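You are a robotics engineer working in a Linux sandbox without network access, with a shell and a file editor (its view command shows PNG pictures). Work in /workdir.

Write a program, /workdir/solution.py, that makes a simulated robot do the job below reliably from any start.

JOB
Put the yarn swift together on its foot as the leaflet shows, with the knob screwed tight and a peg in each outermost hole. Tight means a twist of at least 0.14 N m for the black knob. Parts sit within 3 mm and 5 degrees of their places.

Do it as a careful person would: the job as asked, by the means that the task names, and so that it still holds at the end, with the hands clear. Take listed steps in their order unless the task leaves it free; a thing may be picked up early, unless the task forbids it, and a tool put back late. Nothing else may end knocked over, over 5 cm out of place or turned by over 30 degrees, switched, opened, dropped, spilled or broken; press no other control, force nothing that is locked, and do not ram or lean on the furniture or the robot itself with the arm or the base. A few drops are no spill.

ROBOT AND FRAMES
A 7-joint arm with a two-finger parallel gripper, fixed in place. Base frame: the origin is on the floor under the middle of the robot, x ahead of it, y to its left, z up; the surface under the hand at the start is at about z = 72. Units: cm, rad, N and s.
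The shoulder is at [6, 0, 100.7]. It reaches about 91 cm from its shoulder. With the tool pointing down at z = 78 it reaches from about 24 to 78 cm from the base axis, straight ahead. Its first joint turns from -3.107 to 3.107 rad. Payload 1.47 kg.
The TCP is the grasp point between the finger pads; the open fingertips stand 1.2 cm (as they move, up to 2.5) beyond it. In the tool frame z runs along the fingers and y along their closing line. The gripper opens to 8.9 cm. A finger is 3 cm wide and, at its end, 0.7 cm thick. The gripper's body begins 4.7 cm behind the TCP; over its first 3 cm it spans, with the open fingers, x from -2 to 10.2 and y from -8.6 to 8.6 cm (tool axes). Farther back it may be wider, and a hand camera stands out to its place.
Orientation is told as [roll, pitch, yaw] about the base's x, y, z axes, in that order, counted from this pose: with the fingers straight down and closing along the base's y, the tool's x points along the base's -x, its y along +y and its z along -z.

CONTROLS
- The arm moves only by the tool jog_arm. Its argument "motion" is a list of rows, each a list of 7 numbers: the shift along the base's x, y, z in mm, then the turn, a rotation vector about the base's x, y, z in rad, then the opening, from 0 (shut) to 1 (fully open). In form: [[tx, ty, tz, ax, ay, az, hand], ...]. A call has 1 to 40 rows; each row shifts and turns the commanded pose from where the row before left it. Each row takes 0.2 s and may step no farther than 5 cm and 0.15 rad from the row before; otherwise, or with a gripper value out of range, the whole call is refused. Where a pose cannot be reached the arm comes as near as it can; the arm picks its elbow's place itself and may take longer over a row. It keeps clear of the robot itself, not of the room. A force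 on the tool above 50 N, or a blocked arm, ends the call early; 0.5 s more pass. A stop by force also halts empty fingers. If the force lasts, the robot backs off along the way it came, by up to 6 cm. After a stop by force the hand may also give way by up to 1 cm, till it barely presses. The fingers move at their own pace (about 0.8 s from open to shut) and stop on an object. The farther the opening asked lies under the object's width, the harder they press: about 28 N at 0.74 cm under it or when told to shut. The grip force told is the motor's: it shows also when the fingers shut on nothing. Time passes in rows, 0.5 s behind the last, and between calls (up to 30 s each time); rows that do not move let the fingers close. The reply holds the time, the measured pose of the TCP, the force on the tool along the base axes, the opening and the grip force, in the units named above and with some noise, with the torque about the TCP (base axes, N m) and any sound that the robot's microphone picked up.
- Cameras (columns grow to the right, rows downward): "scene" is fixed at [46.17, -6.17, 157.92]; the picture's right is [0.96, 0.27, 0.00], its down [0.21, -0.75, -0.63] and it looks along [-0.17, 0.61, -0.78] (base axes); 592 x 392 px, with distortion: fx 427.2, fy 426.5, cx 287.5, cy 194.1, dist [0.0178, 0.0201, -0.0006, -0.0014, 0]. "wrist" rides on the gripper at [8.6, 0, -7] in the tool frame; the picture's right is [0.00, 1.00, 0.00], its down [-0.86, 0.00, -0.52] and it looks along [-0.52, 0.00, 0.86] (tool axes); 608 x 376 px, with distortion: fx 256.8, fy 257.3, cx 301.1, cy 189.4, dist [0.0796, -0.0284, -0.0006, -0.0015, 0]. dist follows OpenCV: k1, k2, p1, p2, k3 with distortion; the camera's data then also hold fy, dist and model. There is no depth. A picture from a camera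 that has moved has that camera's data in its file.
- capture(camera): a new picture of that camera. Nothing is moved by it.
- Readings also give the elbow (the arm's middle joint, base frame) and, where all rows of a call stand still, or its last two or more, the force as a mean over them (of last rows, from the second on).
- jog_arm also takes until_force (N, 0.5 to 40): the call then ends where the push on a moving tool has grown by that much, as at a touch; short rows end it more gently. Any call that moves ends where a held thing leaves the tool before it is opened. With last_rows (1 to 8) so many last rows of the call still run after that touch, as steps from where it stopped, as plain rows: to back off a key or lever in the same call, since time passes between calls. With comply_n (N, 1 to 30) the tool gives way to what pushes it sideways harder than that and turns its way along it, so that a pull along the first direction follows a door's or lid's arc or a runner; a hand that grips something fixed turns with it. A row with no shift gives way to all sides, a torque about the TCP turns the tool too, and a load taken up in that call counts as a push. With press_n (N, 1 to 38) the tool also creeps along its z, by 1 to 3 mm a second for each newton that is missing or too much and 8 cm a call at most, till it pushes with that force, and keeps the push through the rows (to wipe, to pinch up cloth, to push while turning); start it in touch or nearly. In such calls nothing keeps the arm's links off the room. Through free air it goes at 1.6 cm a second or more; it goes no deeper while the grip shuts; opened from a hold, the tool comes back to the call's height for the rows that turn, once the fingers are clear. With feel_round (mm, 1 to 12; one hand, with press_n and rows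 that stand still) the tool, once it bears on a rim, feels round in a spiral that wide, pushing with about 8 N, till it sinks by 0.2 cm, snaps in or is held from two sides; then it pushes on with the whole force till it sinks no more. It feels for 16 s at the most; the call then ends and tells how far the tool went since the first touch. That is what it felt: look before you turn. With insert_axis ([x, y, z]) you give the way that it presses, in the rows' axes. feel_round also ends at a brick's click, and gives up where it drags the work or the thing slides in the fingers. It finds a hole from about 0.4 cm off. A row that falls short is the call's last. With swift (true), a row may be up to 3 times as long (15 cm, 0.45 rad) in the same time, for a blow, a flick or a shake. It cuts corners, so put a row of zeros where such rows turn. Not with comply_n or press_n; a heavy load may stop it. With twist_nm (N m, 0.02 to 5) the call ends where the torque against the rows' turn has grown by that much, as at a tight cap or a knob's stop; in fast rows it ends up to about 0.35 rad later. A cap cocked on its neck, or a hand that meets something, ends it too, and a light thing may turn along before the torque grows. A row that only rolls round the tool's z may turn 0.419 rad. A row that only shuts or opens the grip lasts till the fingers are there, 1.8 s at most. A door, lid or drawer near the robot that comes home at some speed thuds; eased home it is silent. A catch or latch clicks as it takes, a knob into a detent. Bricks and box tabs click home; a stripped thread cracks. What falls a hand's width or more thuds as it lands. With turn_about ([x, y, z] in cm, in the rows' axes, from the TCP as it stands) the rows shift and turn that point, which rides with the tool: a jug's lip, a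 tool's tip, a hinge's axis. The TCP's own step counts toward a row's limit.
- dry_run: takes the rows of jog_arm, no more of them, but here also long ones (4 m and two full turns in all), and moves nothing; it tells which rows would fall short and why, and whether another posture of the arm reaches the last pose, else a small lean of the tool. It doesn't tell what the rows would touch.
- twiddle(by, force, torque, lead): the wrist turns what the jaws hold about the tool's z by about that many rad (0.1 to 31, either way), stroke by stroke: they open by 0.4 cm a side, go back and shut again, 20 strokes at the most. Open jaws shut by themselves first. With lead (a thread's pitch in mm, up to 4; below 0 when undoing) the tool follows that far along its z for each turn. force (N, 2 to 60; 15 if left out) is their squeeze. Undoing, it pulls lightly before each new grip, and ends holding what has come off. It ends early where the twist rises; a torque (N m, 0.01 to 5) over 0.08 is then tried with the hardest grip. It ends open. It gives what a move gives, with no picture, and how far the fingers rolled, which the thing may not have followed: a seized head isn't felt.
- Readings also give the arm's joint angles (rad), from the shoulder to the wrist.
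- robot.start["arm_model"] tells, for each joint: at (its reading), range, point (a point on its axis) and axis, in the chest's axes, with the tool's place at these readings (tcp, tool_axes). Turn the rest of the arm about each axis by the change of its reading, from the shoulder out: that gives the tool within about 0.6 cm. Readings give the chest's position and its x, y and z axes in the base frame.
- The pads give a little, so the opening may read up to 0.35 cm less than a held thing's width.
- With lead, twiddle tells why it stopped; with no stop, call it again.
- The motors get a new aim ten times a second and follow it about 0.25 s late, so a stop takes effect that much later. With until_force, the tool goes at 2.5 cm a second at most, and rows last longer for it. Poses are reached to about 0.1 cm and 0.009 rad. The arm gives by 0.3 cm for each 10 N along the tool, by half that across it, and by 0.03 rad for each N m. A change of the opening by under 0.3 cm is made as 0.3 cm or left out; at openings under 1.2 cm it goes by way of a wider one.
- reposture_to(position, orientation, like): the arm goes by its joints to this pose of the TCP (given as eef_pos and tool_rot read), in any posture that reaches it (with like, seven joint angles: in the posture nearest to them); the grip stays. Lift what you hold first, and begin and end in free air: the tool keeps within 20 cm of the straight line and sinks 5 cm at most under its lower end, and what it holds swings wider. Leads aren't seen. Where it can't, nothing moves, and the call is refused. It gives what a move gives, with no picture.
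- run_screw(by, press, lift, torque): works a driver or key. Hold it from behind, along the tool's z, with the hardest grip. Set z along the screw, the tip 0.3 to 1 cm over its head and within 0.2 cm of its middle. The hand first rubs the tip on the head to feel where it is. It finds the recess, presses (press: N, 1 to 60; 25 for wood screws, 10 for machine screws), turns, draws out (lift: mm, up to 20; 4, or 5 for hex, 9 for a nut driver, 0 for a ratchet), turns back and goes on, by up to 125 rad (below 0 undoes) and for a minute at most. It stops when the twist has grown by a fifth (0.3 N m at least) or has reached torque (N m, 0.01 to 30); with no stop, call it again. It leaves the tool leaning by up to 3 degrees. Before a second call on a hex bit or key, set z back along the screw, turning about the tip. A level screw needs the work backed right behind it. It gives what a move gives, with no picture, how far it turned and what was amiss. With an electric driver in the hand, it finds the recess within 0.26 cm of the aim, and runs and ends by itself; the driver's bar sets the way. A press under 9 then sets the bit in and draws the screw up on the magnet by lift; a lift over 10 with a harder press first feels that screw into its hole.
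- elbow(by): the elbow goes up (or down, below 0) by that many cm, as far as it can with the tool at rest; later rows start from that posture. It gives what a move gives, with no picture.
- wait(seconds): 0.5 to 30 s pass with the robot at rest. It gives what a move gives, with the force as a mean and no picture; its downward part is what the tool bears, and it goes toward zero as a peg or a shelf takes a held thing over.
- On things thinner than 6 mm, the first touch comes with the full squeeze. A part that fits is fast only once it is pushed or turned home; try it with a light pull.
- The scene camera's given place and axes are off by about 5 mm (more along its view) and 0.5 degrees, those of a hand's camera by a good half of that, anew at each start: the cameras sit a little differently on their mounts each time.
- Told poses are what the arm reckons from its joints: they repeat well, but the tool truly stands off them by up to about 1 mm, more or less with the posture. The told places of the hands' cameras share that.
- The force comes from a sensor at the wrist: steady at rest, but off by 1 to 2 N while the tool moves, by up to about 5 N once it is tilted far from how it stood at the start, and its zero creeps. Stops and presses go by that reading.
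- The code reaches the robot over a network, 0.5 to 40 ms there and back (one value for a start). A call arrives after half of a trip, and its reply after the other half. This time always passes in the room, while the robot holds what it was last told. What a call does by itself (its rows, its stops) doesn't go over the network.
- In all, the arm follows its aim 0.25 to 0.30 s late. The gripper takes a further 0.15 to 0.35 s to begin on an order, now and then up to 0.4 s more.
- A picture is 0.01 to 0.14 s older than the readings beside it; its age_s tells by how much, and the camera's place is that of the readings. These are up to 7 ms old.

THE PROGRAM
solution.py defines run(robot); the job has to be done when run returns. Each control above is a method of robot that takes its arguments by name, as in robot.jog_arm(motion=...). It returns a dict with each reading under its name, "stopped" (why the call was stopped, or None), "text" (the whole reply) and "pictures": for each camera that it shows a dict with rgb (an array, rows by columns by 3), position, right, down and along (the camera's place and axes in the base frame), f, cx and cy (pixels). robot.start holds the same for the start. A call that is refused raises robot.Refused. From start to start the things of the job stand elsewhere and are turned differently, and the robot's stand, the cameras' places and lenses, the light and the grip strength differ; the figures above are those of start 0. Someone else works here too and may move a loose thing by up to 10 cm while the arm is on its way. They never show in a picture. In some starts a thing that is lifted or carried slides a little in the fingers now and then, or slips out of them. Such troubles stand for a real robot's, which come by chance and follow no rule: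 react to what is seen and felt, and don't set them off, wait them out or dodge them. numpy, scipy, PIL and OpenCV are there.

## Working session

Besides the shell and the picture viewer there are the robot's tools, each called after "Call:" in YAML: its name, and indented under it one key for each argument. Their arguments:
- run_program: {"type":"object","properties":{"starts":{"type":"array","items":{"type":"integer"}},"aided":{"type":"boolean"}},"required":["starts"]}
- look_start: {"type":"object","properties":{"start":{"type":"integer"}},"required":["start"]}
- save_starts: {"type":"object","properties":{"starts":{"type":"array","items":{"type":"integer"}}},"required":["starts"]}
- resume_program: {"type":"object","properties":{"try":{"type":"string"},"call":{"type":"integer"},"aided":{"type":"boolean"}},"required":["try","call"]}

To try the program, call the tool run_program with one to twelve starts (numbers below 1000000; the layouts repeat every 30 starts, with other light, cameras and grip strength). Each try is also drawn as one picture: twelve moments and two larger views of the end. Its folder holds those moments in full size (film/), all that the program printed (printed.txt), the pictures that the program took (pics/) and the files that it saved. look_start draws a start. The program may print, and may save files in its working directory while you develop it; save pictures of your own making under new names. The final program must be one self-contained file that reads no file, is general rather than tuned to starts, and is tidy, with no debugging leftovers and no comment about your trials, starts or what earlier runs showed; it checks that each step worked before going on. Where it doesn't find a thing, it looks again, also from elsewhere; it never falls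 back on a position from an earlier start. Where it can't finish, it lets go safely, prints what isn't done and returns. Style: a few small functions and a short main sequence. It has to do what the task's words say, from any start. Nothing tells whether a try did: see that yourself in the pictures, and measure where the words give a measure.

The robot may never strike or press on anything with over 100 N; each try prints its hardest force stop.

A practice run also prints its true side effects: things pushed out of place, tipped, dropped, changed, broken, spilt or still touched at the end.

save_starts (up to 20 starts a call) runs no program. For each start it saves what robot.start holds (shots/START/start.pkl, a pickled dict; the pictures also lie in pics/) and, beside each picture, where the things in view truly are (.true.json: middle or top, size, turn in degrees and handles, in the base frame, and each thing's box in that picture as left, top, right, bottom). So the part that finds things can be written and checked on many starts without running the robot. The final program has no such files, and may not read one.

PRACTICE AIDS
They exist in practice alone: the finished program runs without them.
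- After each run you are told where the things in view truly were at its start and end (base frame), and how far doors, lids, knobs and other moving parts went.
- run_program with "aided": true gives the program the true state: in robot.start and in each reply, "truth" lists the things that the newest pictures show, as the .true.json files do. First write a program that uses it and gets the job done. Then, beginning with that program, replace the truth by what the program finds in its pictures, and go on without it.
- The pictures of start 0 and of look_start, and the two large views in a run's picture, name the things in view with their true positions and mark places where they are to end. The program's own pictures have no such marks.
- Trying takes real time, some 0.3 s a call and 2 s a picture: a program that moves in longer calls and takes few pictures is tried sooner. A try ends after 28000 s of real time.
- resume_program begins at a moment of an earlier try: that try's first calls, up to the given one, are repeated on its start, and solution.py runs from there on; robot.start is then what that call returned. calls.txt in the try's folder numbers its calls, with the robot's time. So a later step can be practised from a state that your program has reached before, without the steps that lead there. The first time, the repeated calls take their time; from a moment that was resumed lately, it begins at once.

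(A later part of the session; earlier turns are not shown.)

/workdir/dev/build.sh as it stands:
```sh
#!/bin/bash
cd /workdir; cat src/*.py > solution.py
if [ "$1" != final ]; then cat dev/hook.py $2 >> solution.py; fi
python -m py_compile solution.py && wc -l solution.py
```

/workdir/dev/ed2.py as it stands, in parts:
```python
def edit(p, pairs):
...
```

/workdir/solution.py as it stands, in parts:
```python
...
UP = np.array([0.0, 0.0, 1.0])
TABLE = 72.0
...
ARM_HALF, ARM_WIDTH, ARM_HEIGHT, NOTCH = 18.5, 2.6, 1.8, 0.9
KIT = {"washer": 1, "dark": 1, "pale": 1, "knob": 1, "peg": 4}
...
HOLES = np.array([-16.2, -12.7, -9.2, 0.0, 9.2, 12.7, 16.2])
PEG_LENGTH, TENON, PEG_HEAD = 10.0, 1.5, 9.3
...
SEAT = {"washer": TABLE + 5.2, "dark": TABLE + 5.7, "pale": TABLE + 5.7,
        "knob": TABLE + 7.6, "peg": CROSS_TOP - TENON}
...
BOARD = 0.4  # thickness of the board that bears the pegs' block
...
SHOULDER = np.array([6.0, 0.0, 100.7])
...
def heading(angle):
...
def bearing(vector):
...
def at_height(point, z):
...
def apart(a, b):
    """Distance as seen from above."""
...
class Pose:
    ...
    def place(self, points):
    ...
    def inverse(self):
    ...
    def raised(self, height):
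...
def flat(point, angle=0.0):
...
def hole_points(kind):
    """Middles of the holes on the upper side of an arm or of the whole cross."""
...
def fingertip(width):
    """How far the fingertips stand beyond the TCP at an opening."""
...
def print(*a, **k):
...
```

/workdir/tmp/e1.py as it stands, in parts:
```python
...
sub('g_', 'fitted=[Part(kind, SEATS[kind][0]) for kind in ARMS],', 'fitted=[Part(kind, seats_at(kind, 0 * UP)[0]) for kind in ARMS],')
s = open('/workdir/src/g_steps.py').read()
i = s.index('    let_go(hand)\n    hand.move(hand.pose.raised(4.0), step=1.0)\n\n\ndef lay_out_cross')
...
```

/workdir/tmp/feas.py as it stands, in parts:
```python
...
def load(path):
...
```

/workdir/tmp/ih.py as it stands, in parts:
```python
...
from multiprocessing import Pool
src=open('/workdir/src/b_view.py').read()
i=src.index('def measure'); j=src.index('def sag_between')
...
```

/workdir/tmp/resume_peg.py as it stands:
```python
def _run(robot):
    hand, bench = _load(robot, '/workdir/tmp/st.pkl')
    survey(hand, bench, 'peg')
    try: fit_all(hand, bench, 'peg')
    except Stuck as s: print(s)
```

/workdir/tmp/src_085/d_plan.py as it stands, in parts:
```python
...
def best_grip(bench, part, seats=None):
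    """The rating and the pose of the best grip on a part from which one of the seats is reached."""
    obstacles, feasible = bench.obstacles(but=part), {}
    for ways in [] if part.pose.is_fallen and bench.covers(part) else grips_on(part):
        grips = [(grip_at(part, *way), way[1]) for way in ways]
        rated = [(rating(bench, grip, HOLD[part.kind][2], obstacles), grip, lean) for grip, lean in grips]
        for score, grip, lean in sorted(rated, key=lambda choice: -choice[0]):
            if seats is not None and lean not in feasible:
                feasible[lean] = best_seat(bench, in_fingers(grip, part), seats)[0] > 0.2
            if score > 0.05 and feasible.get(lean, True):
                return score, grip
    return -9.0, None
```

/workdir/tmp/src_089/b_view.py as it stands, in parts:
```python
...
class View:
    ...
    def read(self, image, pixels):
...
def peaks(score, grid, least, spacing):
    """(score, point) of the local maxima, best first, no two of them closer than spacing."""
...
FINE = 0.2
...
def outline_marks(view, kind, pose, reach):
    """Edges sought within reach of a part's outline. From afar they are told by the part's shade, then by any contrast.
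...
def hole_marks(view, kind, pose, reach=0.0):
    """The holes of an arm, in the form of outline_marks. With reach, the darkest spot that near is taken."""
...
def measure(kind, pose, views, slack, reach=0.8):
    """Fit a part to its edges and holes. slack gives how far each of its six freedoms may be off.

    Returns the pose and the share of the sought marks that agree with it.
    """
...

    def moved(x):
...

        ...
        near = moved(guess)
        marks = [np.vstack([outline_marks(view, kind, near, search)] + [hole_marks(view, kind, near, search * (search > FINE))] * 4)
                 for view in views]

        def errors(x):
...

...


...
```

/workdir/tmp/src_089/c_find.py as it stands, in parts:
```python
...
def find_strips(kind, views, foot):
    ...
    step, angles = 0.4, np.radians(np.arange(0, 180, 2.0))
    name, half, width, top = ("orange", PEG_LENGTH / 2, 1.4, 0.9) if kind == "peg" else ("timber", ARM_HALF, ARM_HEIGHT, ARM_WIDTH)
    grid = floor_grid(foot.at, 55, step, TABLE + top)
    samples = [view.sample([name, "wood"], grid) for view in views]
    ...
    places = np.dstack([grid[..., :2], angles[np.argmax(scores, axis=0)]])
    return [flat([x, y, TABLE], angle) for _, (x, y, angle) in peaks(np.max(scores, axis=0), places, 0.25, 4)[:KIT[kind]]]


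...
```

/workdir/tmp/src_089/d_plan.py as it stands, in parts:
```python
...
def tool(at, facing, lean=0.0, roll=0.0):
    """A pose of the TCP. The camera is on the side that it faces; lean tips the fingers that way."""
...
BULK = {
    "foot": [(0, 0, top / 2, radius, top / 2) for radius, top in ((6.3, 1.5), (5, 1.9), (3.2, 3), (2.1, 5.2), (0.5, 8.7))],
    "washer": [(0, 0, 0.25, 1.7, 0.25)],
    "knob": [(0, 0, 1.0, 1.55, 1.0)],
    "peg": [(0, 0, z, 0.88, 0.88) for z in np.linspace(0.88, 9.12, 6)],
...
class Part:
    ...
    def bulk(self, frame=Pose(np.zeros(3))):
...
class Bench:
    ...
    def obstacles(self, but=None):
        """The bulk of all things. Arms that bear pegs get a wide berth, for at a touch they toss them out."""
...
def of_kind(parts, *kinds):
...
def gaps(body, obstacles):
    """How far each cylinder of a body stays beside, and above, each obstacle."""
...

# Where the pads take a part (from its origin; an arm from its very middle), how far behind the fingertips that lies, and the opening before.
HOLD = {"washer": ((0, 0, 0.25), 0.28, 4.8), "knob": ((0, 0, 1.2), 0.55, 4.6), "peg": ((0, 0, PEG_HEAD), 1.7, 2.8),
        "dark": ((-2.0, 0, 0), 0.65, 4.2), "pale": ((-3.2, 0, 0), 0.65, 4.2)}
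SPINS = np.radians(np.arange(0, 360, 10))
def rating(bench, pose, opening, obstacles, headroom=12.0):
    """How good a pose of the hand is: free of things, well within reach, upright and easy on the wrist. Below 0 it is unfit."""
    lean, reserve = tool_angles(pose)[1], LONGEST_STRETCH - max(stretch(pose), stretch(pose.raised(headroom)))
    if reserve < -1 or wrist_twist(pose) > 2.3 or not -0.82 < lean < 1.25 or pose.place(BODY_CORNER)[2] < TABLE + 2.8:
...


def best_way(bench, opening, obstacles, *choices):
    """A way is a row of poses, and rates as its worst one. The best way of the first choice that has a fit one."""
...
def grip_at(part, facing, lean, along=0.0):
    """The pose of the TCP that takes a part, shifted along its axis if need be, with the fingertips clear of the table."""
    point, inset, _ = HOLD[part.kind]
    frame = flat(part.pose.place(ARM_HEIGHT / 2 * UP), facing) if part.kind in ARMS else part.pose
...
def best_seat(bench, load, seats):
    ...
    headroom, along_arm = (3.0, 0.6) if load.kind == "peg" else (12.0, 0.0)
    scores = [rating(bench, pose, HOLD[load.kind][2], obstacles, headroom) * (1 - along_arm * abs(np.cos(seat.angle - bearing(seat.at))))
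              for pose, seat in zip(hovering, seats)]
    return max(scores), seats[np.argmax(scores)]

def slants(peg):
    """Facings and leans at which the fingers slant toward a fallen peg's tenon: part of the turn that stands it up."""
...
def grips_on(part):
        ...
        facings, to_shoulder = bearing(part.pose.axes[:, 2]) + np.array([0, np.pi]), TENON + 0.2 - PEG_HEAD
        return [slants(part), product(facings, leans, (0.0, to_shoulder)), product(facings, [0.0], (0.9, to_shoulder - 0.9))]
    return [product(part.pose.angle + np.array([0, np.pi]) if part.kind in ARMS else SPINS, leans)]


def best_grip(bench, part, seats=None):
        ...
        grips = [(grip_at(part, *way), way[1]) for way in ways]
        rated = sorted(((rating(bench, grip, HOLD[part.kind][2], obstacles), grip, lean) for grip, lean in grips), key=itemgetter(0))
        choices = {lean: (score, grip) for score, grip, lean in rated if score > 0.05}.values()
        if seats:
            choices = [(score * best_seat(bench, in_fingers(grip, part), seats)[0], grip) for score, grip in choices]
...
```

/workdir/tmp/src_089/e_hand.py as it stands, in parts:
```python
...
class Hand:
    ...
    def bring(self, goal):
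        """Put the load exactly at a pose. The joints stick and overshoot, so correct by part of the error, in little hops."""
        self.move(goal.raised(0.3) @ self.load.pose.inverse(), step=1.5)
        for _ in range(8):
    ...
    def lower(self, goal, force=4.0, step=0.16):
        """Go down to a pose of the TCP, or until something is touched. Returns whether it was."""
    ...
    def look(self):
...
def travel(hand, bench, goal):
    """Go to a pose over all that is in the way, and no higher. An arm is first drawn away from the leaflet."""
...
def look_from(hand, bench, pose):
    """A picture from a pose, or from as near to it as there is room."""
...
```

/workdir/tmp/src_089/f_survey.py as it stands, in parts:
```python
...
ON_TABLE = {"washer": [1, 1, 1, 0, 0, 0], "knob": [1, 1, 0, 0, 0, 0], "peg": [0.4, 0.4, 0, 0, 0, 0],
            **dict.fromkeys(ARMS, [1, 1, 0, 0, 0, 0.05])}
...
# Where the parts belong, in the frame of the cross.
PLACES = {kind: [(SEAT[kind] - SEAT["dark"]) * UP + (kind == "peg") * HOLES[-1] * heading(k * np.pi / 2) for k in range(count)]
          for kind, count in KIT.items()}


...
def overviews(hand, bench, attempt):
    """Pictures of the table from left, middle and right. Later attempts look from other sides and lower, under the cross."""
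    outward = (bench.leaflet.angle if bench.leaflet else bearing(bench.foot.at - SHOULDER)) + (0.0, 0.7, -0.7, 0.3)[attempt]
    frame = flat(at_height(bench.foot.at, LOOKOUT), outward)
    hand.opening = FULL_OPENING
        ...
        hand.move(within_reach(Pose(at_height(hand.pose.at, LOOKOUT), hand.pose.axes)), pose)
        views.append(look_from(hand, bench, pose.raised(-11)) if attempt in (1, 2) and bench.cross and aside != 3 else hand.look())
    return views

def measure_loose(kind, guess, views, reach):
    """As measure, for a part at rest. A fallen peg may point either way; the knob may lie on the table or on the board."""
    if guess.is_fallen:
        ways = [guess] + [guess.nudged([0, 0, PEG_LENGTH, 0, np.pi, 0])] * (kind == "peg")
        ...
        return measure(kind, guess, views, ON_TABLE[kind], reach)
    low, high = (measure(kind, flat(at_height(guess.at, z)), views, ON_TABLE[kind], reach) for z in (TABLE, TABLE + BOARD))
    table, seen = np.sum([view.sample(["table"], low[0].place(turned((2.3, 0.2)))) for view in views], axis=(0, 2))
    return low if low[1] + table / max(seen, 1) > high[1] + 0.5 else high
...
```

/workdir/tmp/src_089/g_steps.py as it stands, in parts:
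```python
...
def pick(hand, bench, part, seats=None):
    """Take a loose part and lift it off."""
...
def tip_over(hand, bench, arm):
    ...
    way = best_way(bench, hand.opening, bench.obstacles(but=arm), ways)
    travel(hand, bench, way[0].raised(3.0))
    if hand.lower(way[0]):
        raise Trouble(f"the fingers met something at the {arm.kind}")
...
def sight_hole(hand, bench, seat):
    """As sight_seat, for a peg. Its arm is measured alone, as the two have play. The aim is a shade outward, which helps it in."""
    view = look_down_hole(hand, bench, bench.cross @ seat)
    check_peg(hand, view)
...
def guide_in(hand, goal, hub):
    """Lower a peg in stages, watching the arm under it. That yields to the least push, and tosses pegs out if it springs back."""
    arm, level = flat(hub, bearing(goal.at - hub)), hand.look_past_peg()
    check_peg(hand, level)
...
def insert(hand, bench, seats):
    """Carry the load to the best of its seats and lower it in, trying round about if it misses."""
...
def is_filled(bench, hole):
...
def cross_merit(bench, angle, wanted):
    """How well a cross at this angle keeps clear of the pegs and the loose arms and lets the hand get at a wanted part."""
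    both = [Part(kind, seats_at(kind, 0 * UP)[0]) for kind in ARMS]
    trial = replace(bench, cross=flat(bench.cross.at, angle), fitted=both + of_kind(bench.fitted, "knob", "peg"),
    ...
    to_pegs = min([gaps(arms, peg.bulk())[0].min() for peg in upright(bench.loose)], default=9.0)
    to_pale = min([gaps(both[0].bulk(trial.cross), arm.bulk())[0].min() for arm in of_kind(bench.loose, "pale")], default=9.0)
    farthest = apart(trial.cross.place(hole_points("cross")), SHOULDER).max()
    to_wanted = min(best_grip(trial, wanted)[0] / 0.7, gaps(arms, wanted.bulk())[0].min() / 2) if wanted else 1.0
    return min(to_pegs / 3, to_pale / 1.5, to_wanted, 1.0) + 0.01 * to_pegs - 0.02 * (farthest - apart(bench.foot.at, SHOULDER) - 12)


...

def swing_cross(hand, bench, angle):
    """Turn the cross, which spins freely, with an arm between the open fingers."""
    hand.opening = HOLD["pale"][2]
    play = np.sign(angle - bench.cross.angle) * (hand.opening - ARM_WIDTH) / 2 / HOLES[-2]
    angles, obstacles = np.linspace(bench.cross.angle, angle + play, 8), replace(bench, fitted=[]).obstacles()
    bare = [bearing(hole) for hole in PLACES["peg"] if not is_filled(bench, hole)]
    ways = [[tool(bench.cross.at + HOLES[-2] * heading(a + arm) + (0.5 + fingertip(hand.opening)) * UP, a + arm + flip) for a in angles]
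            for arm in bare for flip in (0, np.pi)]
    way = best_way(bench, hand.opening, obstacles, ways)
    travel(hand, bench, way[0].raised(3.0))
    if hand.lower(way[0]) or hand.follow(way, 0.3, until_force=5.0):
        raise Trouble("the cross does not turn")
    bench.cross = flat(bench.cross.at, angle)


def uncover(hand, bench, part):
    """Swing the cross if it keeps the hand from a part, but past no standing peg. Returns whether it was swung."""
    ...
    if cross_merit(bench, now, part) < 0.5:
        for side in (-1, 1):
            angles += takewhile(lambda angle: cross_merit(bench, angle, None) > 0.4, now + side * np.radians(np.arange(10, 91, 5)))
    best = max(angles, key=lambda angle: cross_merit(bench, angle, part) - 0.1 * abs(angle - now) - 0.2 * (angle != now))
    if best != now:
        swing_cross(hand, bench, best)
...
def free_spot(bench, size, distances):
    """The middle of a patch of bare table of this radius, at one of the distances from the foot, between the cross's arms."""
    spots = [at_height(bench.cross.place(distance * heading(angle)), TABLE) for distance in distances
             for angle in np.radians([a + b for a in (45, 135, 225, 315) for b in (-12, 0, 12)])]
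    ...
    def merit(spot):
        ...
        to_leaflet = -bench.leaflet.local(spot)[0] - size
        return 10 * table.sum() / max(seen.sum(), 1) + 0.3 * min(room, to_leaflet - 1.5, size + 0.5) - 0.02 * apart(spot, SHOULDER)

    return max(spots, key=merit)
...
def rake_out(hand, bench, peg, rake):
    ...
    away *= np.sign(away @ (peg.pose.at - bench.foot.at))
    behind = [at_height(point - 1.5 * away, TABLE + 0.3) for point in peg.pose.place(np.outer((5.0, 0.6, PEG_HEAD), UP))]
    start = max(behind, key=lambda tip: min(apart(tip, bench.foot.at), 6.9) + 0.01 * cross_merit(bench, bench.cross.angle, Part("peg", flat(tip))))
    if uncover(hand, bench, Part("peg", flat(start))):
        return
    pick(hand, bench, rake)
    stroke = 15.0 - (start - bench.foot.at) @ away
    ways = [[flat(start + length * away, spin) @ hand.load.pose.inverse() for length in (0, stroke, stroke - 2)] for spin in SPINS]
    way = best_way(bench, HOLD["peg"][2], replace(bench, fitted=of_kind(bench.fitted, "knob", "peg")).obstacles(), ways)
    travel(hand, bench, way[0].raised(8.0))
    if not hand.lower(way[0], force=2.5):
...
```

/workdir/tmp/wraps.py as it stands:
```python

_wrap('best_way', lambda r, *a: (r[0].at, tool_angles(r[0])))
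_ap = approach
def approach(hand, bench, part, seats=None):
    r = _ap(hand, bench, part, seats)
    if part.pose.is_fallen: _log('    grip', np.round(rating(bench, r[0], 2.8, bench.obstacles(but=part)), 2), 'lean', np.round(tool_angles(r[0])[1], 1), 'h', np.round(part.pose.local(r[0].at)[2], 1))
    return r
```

```bash
cd /workdir && cp -r src tmp/src_090 && cat > tmp/tidy.py <<'EOF'
import sys; sys.path.insert(0,'dev'); from ed2 import edit
edit('src/b_view.py', [
('''        marks = [np.vstack([outline_marks(view, kind, near, search)] + [hole_marks(view, kind, near, search * (search > FINE))] * 4)
                 for view in views]
''','''        marks = [np.vstack([outline_marks(view, kind, near, search)]
                           + [hole_marks(view, kind, near, search * (search > FINE))] * 4) for view in views]
''')])
edit('src/c_find.py', [
('''    name, half, width, top = ("orange", PEG_LENGTH / 2, 1.4, 0.9) if kind == "peg" else ("timber", ARM_HALF, ARM_HEIGHT, ARM_WIDTH)
''','''    name, half, width, top = (("orange", PEG_LENGTH / 2, 1.4, 0.9) if kind == "peg"
                              else ("timber", ARM_HALF, ARM_HEIGHT, ARM_WIDTH))
'''),
('''    return [flat([x, y, TABLE], angle) for _, (x, y, angle) in peaks(np.max(scores, axis=0), places, 0.25, 4)[:KIT[kind]]]
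''','''    found = peaks(np.max(scores, axis=0), places, 0.25, 4)[:KIT[kind]]
    return [flat([x, y, TABLE], angle) for _, (x, y, angle) in found]
''')])
edit('src/d_plan.py', [
('''    "foot": [(0, 0, top / 2, radius, top / 2) for radius, top in ((6.3, 1.5), (5, 1.9), (3.2, 3), (2.1, 5.2), (0.5, 8.7))],
''','''    "foot": [(0, 0, top / 2, radius, top / 2)
             for radius, top in ((6.3, 1.5), (5, 1.9), (3.2, 3), (2.1, 5.2), (0.5, 8.7))],
'''),
('''# Where the pads take a part (from its origin; an arm from its very middle), how far behind the fingertips that lies, and the opening before.
''','''# Where the pads take a part (from its origin; an arm from its very middle), how far behind the fingertips that lies,
# and the opening before.
'''),
('''    """How good a pose of the hand is: free of things, well within reach, upright and easy on the wrist. Below 0 it is unfit."""
''','''    """How good a pose of the hand is: free, well within reach, upright and easy on the wrist. Below 0 it is unfit."""
'''),
('''    """The pose of the TCP that takes a part, shifted along its axis if need be, with the fingertips clear of the table."""
''','''    """The pose of the TCP that takes a part, shifted along its axis if need be, with the fingertips off the table."""
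'''),
('''    scores = [rating(bench, pose, HOLD[load.kind][2], obstacles, headroom) * (1 - along_arm * abs(np.cos(seat.angle - bearing(seat.at))))
              for pose, seat in zip(hovering, seats)]
''','''    scores = [rating(bench, pose, HOLD[load.kind][2], obstacles, headroom)
              * (1 - along_arm * abs(np.cos(seat.angle - bearing(seat.at)))) for pose, seat in zip(hovering, seats)]
'''),
('''        return [slants(part), product(facings, leans, (0.0, to_shoulder)), product(facings, [0.0], (0.9, to_shoulder - 0.9))]
''','''        return [slants(part), product(facings, leans, (0.0, to_shoulder)),
                product(facings, [0.0], (0.9, to_shoulder - 0.9))]
'''),
('''        rated = sorted(((rating(bench, grip, HOLD[part.kind][2], obstacles), grip, lean) for grip, lean in grips), key=itemgetter(0))
        choices = {lean: (score, grip) for score, grip, lean in rated if score > 0.05}.values()
''','''        rated = [(rating(bench, grip, HOLD[part.kind][2], obstacles), grip, lean) for grip, lean in grips]
        rated.sort(key=itemgetter(0))
        choices = {lean: (score, grip) for score, grip, lean in rated if score > 0.05}.values()
''')])
edit('src/e_hand.py', [
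('''        """Put the load exactly at a pose. The joints stick and overshoot, so correct by part of the error, in little hops."""
''','''        """Put the load exactly at a pose. The joints stick and overshoot, so correct by part of the error, in hops."""
''')])
edit('src/f_survey.py', [
('''PLACES = {kind: [(SEAT[kind] - SEAT["dark"]) * UP + (kind == "peg") * HOLES[-1] * heading(k * np.pi / 2) for k in range(count)]
          for kind, count in KIT.items()}
''','''PLACES = {kind: [(SEAT[kind] - SEAT["dark"]) * UP + (kind == "peg") * HOLES[-1] * heading(k * np.pi / 2)
                 for k in range(count)] for kind, count in KIT.items()}
'''),
('''    """Pictures of the table from left, middle and right. Later attempts look from other sides and lower, under the cross."""
    outward = (bench.leaflet.angle if bench.leaflet else bearing(bench.foot.at - SHOULDER)) + (0.0, 0.7, -0.7, 0.3)[attempt]
''','''    """Pictures of the table from left, middle and right. Later attempts look from other sides and under the cross."""
    outward = bench.leaflet.angle if bench.leaflet else bearing(bench.foot.at - SHOULDER)
    outward += (0.0, 0.7, -0.7, 0.3)[attempt]
'''),
('''        views.append(look_from(hand, bench, pose.raised(-11)) if attempt in (1, 2) and bench.cross and aside != 3 else hand.look())
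''','''        stoop = bench.cross and attempt in (1, 2) and facing != 0
        views.append(look_from(hand, bench, pose.raised(-11)) if stoop else hand.look())
'''),
('''    """As measure, for a part at rest. A fallen peg may point either way; the knob may lie on the table or on the board."""
''','''    """As measure, for a part at rest. A fallen peg may point either way; the knob may lie on table or board."""
'''),
('''    low, high = (measure(kind, flat(at_height(guess.at, z)), views, ON_TABLE[kind], reach) for z in (TABLE, TABLE + BOARD))
''','''    low, high = (measure(kind, flat(at_height(guess.at, TABLE + z)), views, ON_TABLE[kind], reach) for z in (0, BOARD))
''')])
edit('src/g_steps.py', [
('''    """As sight_seat, for a peg. Its arm is measured alone, as the two have play. The aim is a shade outward, which helps it in."""
''','''    """As sight_seat, for a peg. Its arm is measured alone, as the two have play. A shade outward helps the peg in."""
'''),
('''    """Lower a peg in stages, watching the arm under it. That yields to the least push, and tosses pegs out if it springs back."""
''','''    """Lower a peg in stages, watching its arm. That yields to the least push, and tosses pegs if it springs back."""
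'''),
('''    """How well a cross at this angle keeps clear of the pegs and the loose arms and lets the hand get at a wanted part."""
''','''    """How well a cross at this angle keeps clear of pegs and loose arms and lets the hand get at a wanted part."""
'''),
('''    to_pale = min([gaps(both[0].bulk(trial.cross), arm.bulk())[0].min() for arm in of_kind(bench.loose, "pale")], default=9.0)
    farthest = apart(trial.cross.place(hole_points("cross")), SHOULDER).max()
''','''    dark = both[0].bulk(trial.cross)
    to_pale = min([gaps(dark, pale.bulk())[0].min() for pale in of_kind(bench.loose, "pale")], default=9.0)
    farther = apart(trial.cross.place(hole_points("cross")), SHOULDER).max() - apart(bench.foot.at, SHOULDER)
'''),
('''0.02 * (farthest - apart(bench.foot.at, SHOULDER) - 12)
''','''0.02 * (farther - 12)
'''),
('''    ways = [[tool(bench.cross.at + HOLES[-2] * heading(a + arm) + (0.5 + fingertip(hand.opening)) * UP, a + arm + flip) for a in angles]
            for arm in bare for flip in (0, np.pi)]
''','''    hub = bench.cross.raised(0.5 + fingertip(hand.opening))
    ways = [[tool(hub.at + HOLES[-2] * heading(a + arm), a + arm + flip) for a in angles]
            for arm in bare for flip in (0, np.pi)]
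'''),
('''        for side in (-1, 1):
            angles += takewhile(lambda angle: cross_merit(bench, angle, None) > 0.4, now + side * np.radians(np.arange(10, 91, 5)))
    best = max(angles, key=lambda angle: cross_merit(bench, angle, part) - 0.1 * abs(angle - now) - 0.2 * (angle != now))
''','''        for side in (-1, 1):
            angles += takewhile(lambda a: cross_merit(bench, a, None) > 0.4, now + side * np.radians(range(10, 91, 5)))
    best = max(angles, key=lambda a: cross_merit(bench, a, part) - 0.1 * abs(a - now) - 0.2 * (a != now))
'''),
('''    """The middle of a patch of bare table of this radius, at one of the distances from the foot, between the cross's arms."""
''','''    """The middle of a patch of bare table of this radius, at one of the distances from the foot, between the arms."""
'''),
('''        return 10 * table.sum() / max(seen.sum(), 1) + 0.3 * min(room, to_leaflet - 1.5, size + 0.5) - 0.02 * apart(spot, SHOULDER)
''','''        bare = table.sum() / max(seen.sum(), 1)
        return 10 * bare + 0.3 * min(room, to_leaflet - 1.5, size + 0.5) - 0.02 * apart(spot, SHOULDER)
'''),
('''    behind = [at_height(point - 1.5 * away, TABLE + 0.3) for point in peg.pose.place(np.outer((5.0, 0.6, PEG_HEAD), UP))]
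    start = max(behind, key=lambda tip: min(apart(tip, bench.foot.at), 6.9) + 0.01 * cross_merit(bench, bench.cross.angle, Part("peg", flat(tip))))
    if uncover(hand, bench, Part("peg", flat(start))):
        return
    pick(hand, bench, rake)
    stroke = 15.0 - (start - bench.foot.at) @ away
    ways = [[flat(start + length * away, spin) @ hand.load.pose.inverse() for length in (0, stroke, stroke - 2)] for spin in SPINS]
    way = best_way(bench, HOLD["peg"][2], replace(bench, fitted=of_kind(bench.fitted, "knob", "peg")).obstacles(), ways)
''','''    behind = [Part("peg", flat(at_height(peg.pose.place(along * UP) - 1.5 * away, TABLE + 0.3)))
              for along in (5.0, 0.6, PEG_HEAD)]
    start = max(behind, key=lambda tip: min(apart(tip.pose.at, bench.foot.at), 6.9)
                + 0.01 * cross_merit(bench, bench.cross.angle, tip))
    if uncover(hand, bench, start):
        return
    pick(hand, bench, rake)
    stroke, grip = 15.0 - (start.pose.at - bench.foot.at) @ away, hand.load.pose.inverse()
    ways = [[flat(start.pose.at + length * away, spin) @ grip for length in (0, stroke, stroke - 2)] for spin in SPINS]
    way = best_way(bench, HOLD["peg"][2], replace(bench, fitted=of_kind(bench.fitted, "knob", "peg")).obstacles(), ways)
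''')])
EOF
python tmp/tidy.py && awk 'length>120 {print FILENAME":"FNR": "length}' src/*.py; dev/build.sh final; python -m pyflakes solution.py 2>&1 | head; python - <<'EOF'
import re
s=open('/workdir/solution.py').read()
print([m.start() for m in re.finditer(r'\n\n\n\n', s)])
print([ (i+1) for i,l in enumerate(s.split('\n')) if l.startswith('# ---')])
EOF
grep -n -B3 '^# ---' solution.py | cut -c1-60
```

```text
1492 solution.py
python3.13: No module named pyflakes
[26215]
[58, 172, 288, 462, 571, 701, 790, 908, 1056]
55-    """The job cannot be finished."""
56-
57-
58:# -------------------------------------------------------
--
169-                          for depth, z in ((0, 0), (LEAF
170-
171-
172:# ------------------------------------------------------
--
285-    return (weight * ticks).sum(1) / weight.sum(1)
286-
287-
288:# ------------------------------------------------------
--
459-    return guess[:6], np.percentile(left, 85) if len(lef
460-
461-
462:# ------------------------------------------------------
--
568-
569-
570-
571:# ------------------------------------------------------
--
698-    return np.max(1.2 - above[beside < 1.5], initial=0.0
699-
700-
701:# ------------------------------------------------------
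--
787-    return -9.0, None
788-
789-
790:# ------------------------------------------------------
--
905-    return hand.look()
906-
907-
908:# ------------------------------------------------------
--
1053-    raise Stuck("the foot, the leaflet or the arms are 
1054-
1055-
1056:# -----------------------------------------------------
```

```bash
cd /workdir && python - <<'EOF'
s=open('src/c_find.py').read().rstrip('\n')+'\n'; open('src/c_find.py','w').write(s)
EOF
head -c 200 src/d_plan.py | head -4; dev/build.sh final; cat dev/lib.py; sed -n 150,175p runs/090_start272/log.txt | cut -c1-170; sed -n 319,340p runs/090_start271/log.txt | cut -c1-170
```

```text
# ------------------------------------------------------------------ room and reach

1490 solution.py
import glob, pickle, time, sys
exec(''.join(open(f).read() for f in sorted(glob.glob('/workdir/src/*.py'))))
sys.path.insert(0,'/workdir/dev')
from mont import mont
np.set_printoptions(suppress=True,linewidth=220,precision=2)
def tool_of(l): return Pose(np.array(l['eef_pos']),Rotation.from_euler('xyz',l['tool_rot']).as_matrix()@np.diag([-1.,1,-1]))
def mkview(r,l,mount=np.zeros(6),leaf=None):
    v=View(r['pictures']['wrist'],mount)
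    for b in finger_boxes(l['gripper_width']): v.hide(tool_of(l).place(list(product(*b))))
    if leaf is not None: v.hide(leaflet_corners(leaf))
    return v
def rundir(a): return sorted(glob.glob(f'/workdir/runs/{a}*'))[-1] if not a.startswith('runs') else a
def pics(run):
    P=pickle.load(open(rundir(run)+'/pics.pkl','rb'))
    for p in P: p['pic']['rgb']=cv2.imdecode(p['pic']['rgb'],1)
    return P
def pv(p,leaf=None): return mkview({'pictures':{'wrist':p['pic']}},p['reading'],p['mount'],leaf)
def held(p): return tool_of(p['reading'])@Pose(*p['load'][1:])
def bgr(p,name='',draw=None):
    im=np.ascontiguousarray(p['pic']['rgb'][:,:,::-1])
    if draw: draw(im)
    im=np.ascontiguousarray(im[::-1,::-1]); cv2.putText(im,str(name),(5,366),0,0.6,(0,255,255),1); return im
Pose.tilt = property(lambda s: np.arccos(np.clip(s.axes[2, 2], -1, 1)))
DROPPED 139
  [140] wait t=466.8 [32.52, 61.97, 92.68] F [-0.1, -0.2, -0.4] w 2.75    
PRINT let go on purpose; looking again
survey peg
  [143] pic 40 [20.09, 57.96, 106.03] [0.0, 0.0, -0.721]
  [145] pic 41 [36.9, 51.27, 106.01] [-0.002, 0.117, -2.289]
  [147] pic 42 [49.35, 33.59, 105.98] [0.005, 0.002, 2.426]
    find_cross [24.]
    measure foot [37.85 47.76 72.  ] ang 0.0 tilt 0.0 moved [ 0.01 -0.02  0.  ] share 0.54 views 3 
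    measure cross [37.89 47.73 77.7 ] ang 24.2 tilt 0.0 moved [ 0.04 -0.03  0.  ] share 0.78 views 3 | err [0.09 0.03 0.  ] truetilt 0
    measure peg [52.61 54.83 78.08] ang 24.2 tilt 0.8 moved [-0.05  0.47  0.08] share 0.13 views 3 | err [-7.48 11.57  5.58] truetilt 0
    is_seated False peg
    measure peg [31.6  62.7  78.01] ang 24.2 tilt 0.4 moved [0.35 0.19 0.01] share 0.12 views 3 | err [-9.63  6.58 10.11] truetilt 90
    is_seated False peg
    measure peg [22.97 40.91 78.47] ang 24.2 tilt 0.2 moved [-0.14 -0.19  0.47] share 0.10 views 3 | err [-18.21 -15.19  10.57] truetilt 90
    is_seated False peg
    measure peg [44.48 32.92 78.37] ang 24.2 tilt 0.2 moved [-0.04 -0.03  0.37] share 0.04 views 3 | err [-12.71  -7.87   5.87] truetilt 0
    is_seated False peg
    sight peg [57.25 40.85 72.5 ]  [0.05 0.05 0.  ] ; [36.72 54.04 72.9 ]  [ 0.06  0.04 -0.01] ; [62.59 40.32 72.5 ]  [0.09 0.02 0.  ] ; [60.2  43.25 72.5 ]  [0.1  0.05 0
rake_out peg peg
pick peg
  [149] pic 43 [52.79, 46.2, 92.57] [-0.005, 0.0, -2.444]
  [151] pic 44 [61.73, 35.47, 92.61] [-0.005, 0.0, -2.444]
    measure peg [57.28 40.83 72.5 ] ang 0.0 tilt 0.0 moved [ 0.03 -0.01  0.  ] share 0.96 views 2 | err [0.08 0.03 0.  ] truetilt 0
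  [153] pic 45 [57.3, 40.83, 87.1] [0.007, 0.0, -2.445]
    measure peg [57.28 40.83 72.5 ] ang 0.0 tilt 0.0 moved [-0.   -0.01  0.  ] share 0.82 views 1 | err [0.08 0.03 0.  ] truetilt 0
DROPPED 259
  [260] wait t=717.5 [57.77, 53.63, 92.52] F [-0.3, 0.0, 0.1] w 2.84    
PRINT let go on purpose; looking again
survey peg
  [263] pic 79 [23.74, 60.81, 105.97] [0.002, 0.0, -0.787]
  [265] pic 80 [40.57, 54.87, 106.05] [0.0, 0.121, -2.356]
  [267] pic 81 [51.91, 36.71, 105.98] [0.002, 0.0, 2.356]
    find_cross [106.]
    measure foot [41.36 51.42 72.  ] ang 0.0 tilt 0.0 moved [ 0.05 -0.04  0.  ] share 0.59 views 3 
    measure cross [41.38 51.44 77.7 ] ang 106.5 tilt 0.0 moved [0.03 0.02 0.  ] share 0.75 views 3 | err [-0.02  0.14  0.  ] truetilt 0
    measure peg [36.95 67.01 78.03] ang 106.5 tilt 0.3 moved [0.15 0.03 0.03] share 0.90 views 3 | err [0.02 0.11 0.03] truetilt 0
    is_seated True peg
    measure peg [25.84 46.81 78.06] ang 106.5 tilt 0.3 moved [-0.   -0.04  0.06] share 0.96 views 3 | err [0.02 0.11 0.06] truetilt 0
    is_seated True peg
    measure peg [45.99 35.86 78.01] ang 106.5 tilt 0.3 moved [ 0.02 -0.04  0.01] share 0.91 views 3 | err [0.07 0.15 0.01] truetilt 0
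    is_seated True peg
    measure peg [57.42 55.99 78.29] ang 106.5 tilt 0.7 moved [ 0.5  -0.04  0.29] share 0.13 views 3 | err [-4.94  8.21 10.39] truetilt 90
    is_seated False peg
    sight peg [57.69 49.79 73.04]  [0.03 0.13 0.08] ;
PRINT there is no room for the hand; looking again
survey peg
  [270] pic 82 [23.77, 60.74, 106.0] [0.002, -0.004, -0.791]
```

```bash
cd /workdir && python - <<'EOF'
import sys; sys.path.insert(0,'dev'); from ed2 import edit
edit('src/g_steps.py', [(('def swing_cross(', '    travel(hand, bench, way[0].raised(3.0))\n    if hand.lower(way[0]) or hand.follow'),
'''def swing_cross(hand, bench, angle):
    """Turn the cross, which spins freely, with an arm between the open fingers; best with one that bears no peg."""
    hand.opening = HOLD["pale"][2]
    hub = bench.cross.raised(0.5 + fingertip(hand.opening)).at

    def arc(hole, radius, flip):
        play = np.sign(angle - bench.cross.angle) * (hand.opening - ARM_WIDTH) / 2 / radius
        angles = bearing(hole) + np.linspace(bench.cross.angle, angle + play, 8)
        return [tool(hub + radius * heading(a), a + flip) for a in angles]

    bare = [arc(hole, HOLES[-2], flip) for hole in PLACES["peg"] for flip in (0, np.pi) if not is_filled(bench, hole)]
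    near_hub = [arc(hole, HOLES[-3], np.pi) for hole in PLACES["peg"]]
    way = best_way(bench, hand.opening, replace(bench, fitted=[]).obstacles(), bare, near_hub)
''')])
EOF
cp runs/090_start271/state_peg.pkl tmp/st.pkl; cat tmp/wraps.py tmp/resume_peg.py > tmp/add.py; dev/build.sh dev tmp/add.py
```

```text
1590 solution.py
```

Call:
resume_program:
  try: "090_start271"
  call: 260
  aided: true

```text
start 271: the program ran to its end; ended at 936 s after 93 calls; force stops 0; side effects: none; picture: runs/091_start271/film.png
truly, at the start (base frame, cm): brass washer middle [50.3, 30.5, 73.4], turned -45.0 degrees; dark swift arm middle [28.9, 68.6, 72.9], turned -46.0 degrees; pale swift arm middle [27.6, 78.0, 72.9], turned -47.0 degrees; swift peg middle [63.6, 41.1, 77.5], turned -45.0 degrees; swift peg middle [60.9, 43.8, 77.5], turned -45.0 degrees; swift peg middle [60.9, 38.4, 77.5], turned -45.0 degrees; swift peg middle [58.2, 41.1, 77.5], turned -45.0 degrees; black knob middle [45.2, 42.7, 73.0], turned 135.0 degrees
truly, at the end (base frame, cm): dark swift arm middle [41.4, 51.3, 78.6], turned 25.0 degrees; pale swift arm middle [41.4, 51.3, 78.6], turned -63.0 degrees; swift peg middle [55.9, 58.7, 83.0], turned 34.0 degrees; swift peg middle [26.9, 44.0, 83.0], turned 103.0 degrees; swift peg middle [34.6, 66.1, 83.0], turned -92.0 degrees; swift peg middle [48.2, 36.6, 83.0], turned -59.0 degrees; black knob middle [41.4, 51.3, 80.6], turned 96.0 degrees; peg board middle [53.4, 33.7, 73.0], turned -45.0 degrees; leaflet middle [64.4, 67.2, 85.3], turned -45.0 degrees; light switch rocker middle [78.2, 68.3, 119.3], turned to 7.0 degrees (shut -7.0, open 7.0)
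truly, parts that move: light switch rocker turns from -7 (shut) to 7 (open) degrees: 7 at the start, 7 to 7 on the way, 7 at the end
```

```bash
cd /workdir && cp -r src tmp/src_091 && dev/build.sh dev tmp/wraps.py
```

```text
1585 solution.py
```

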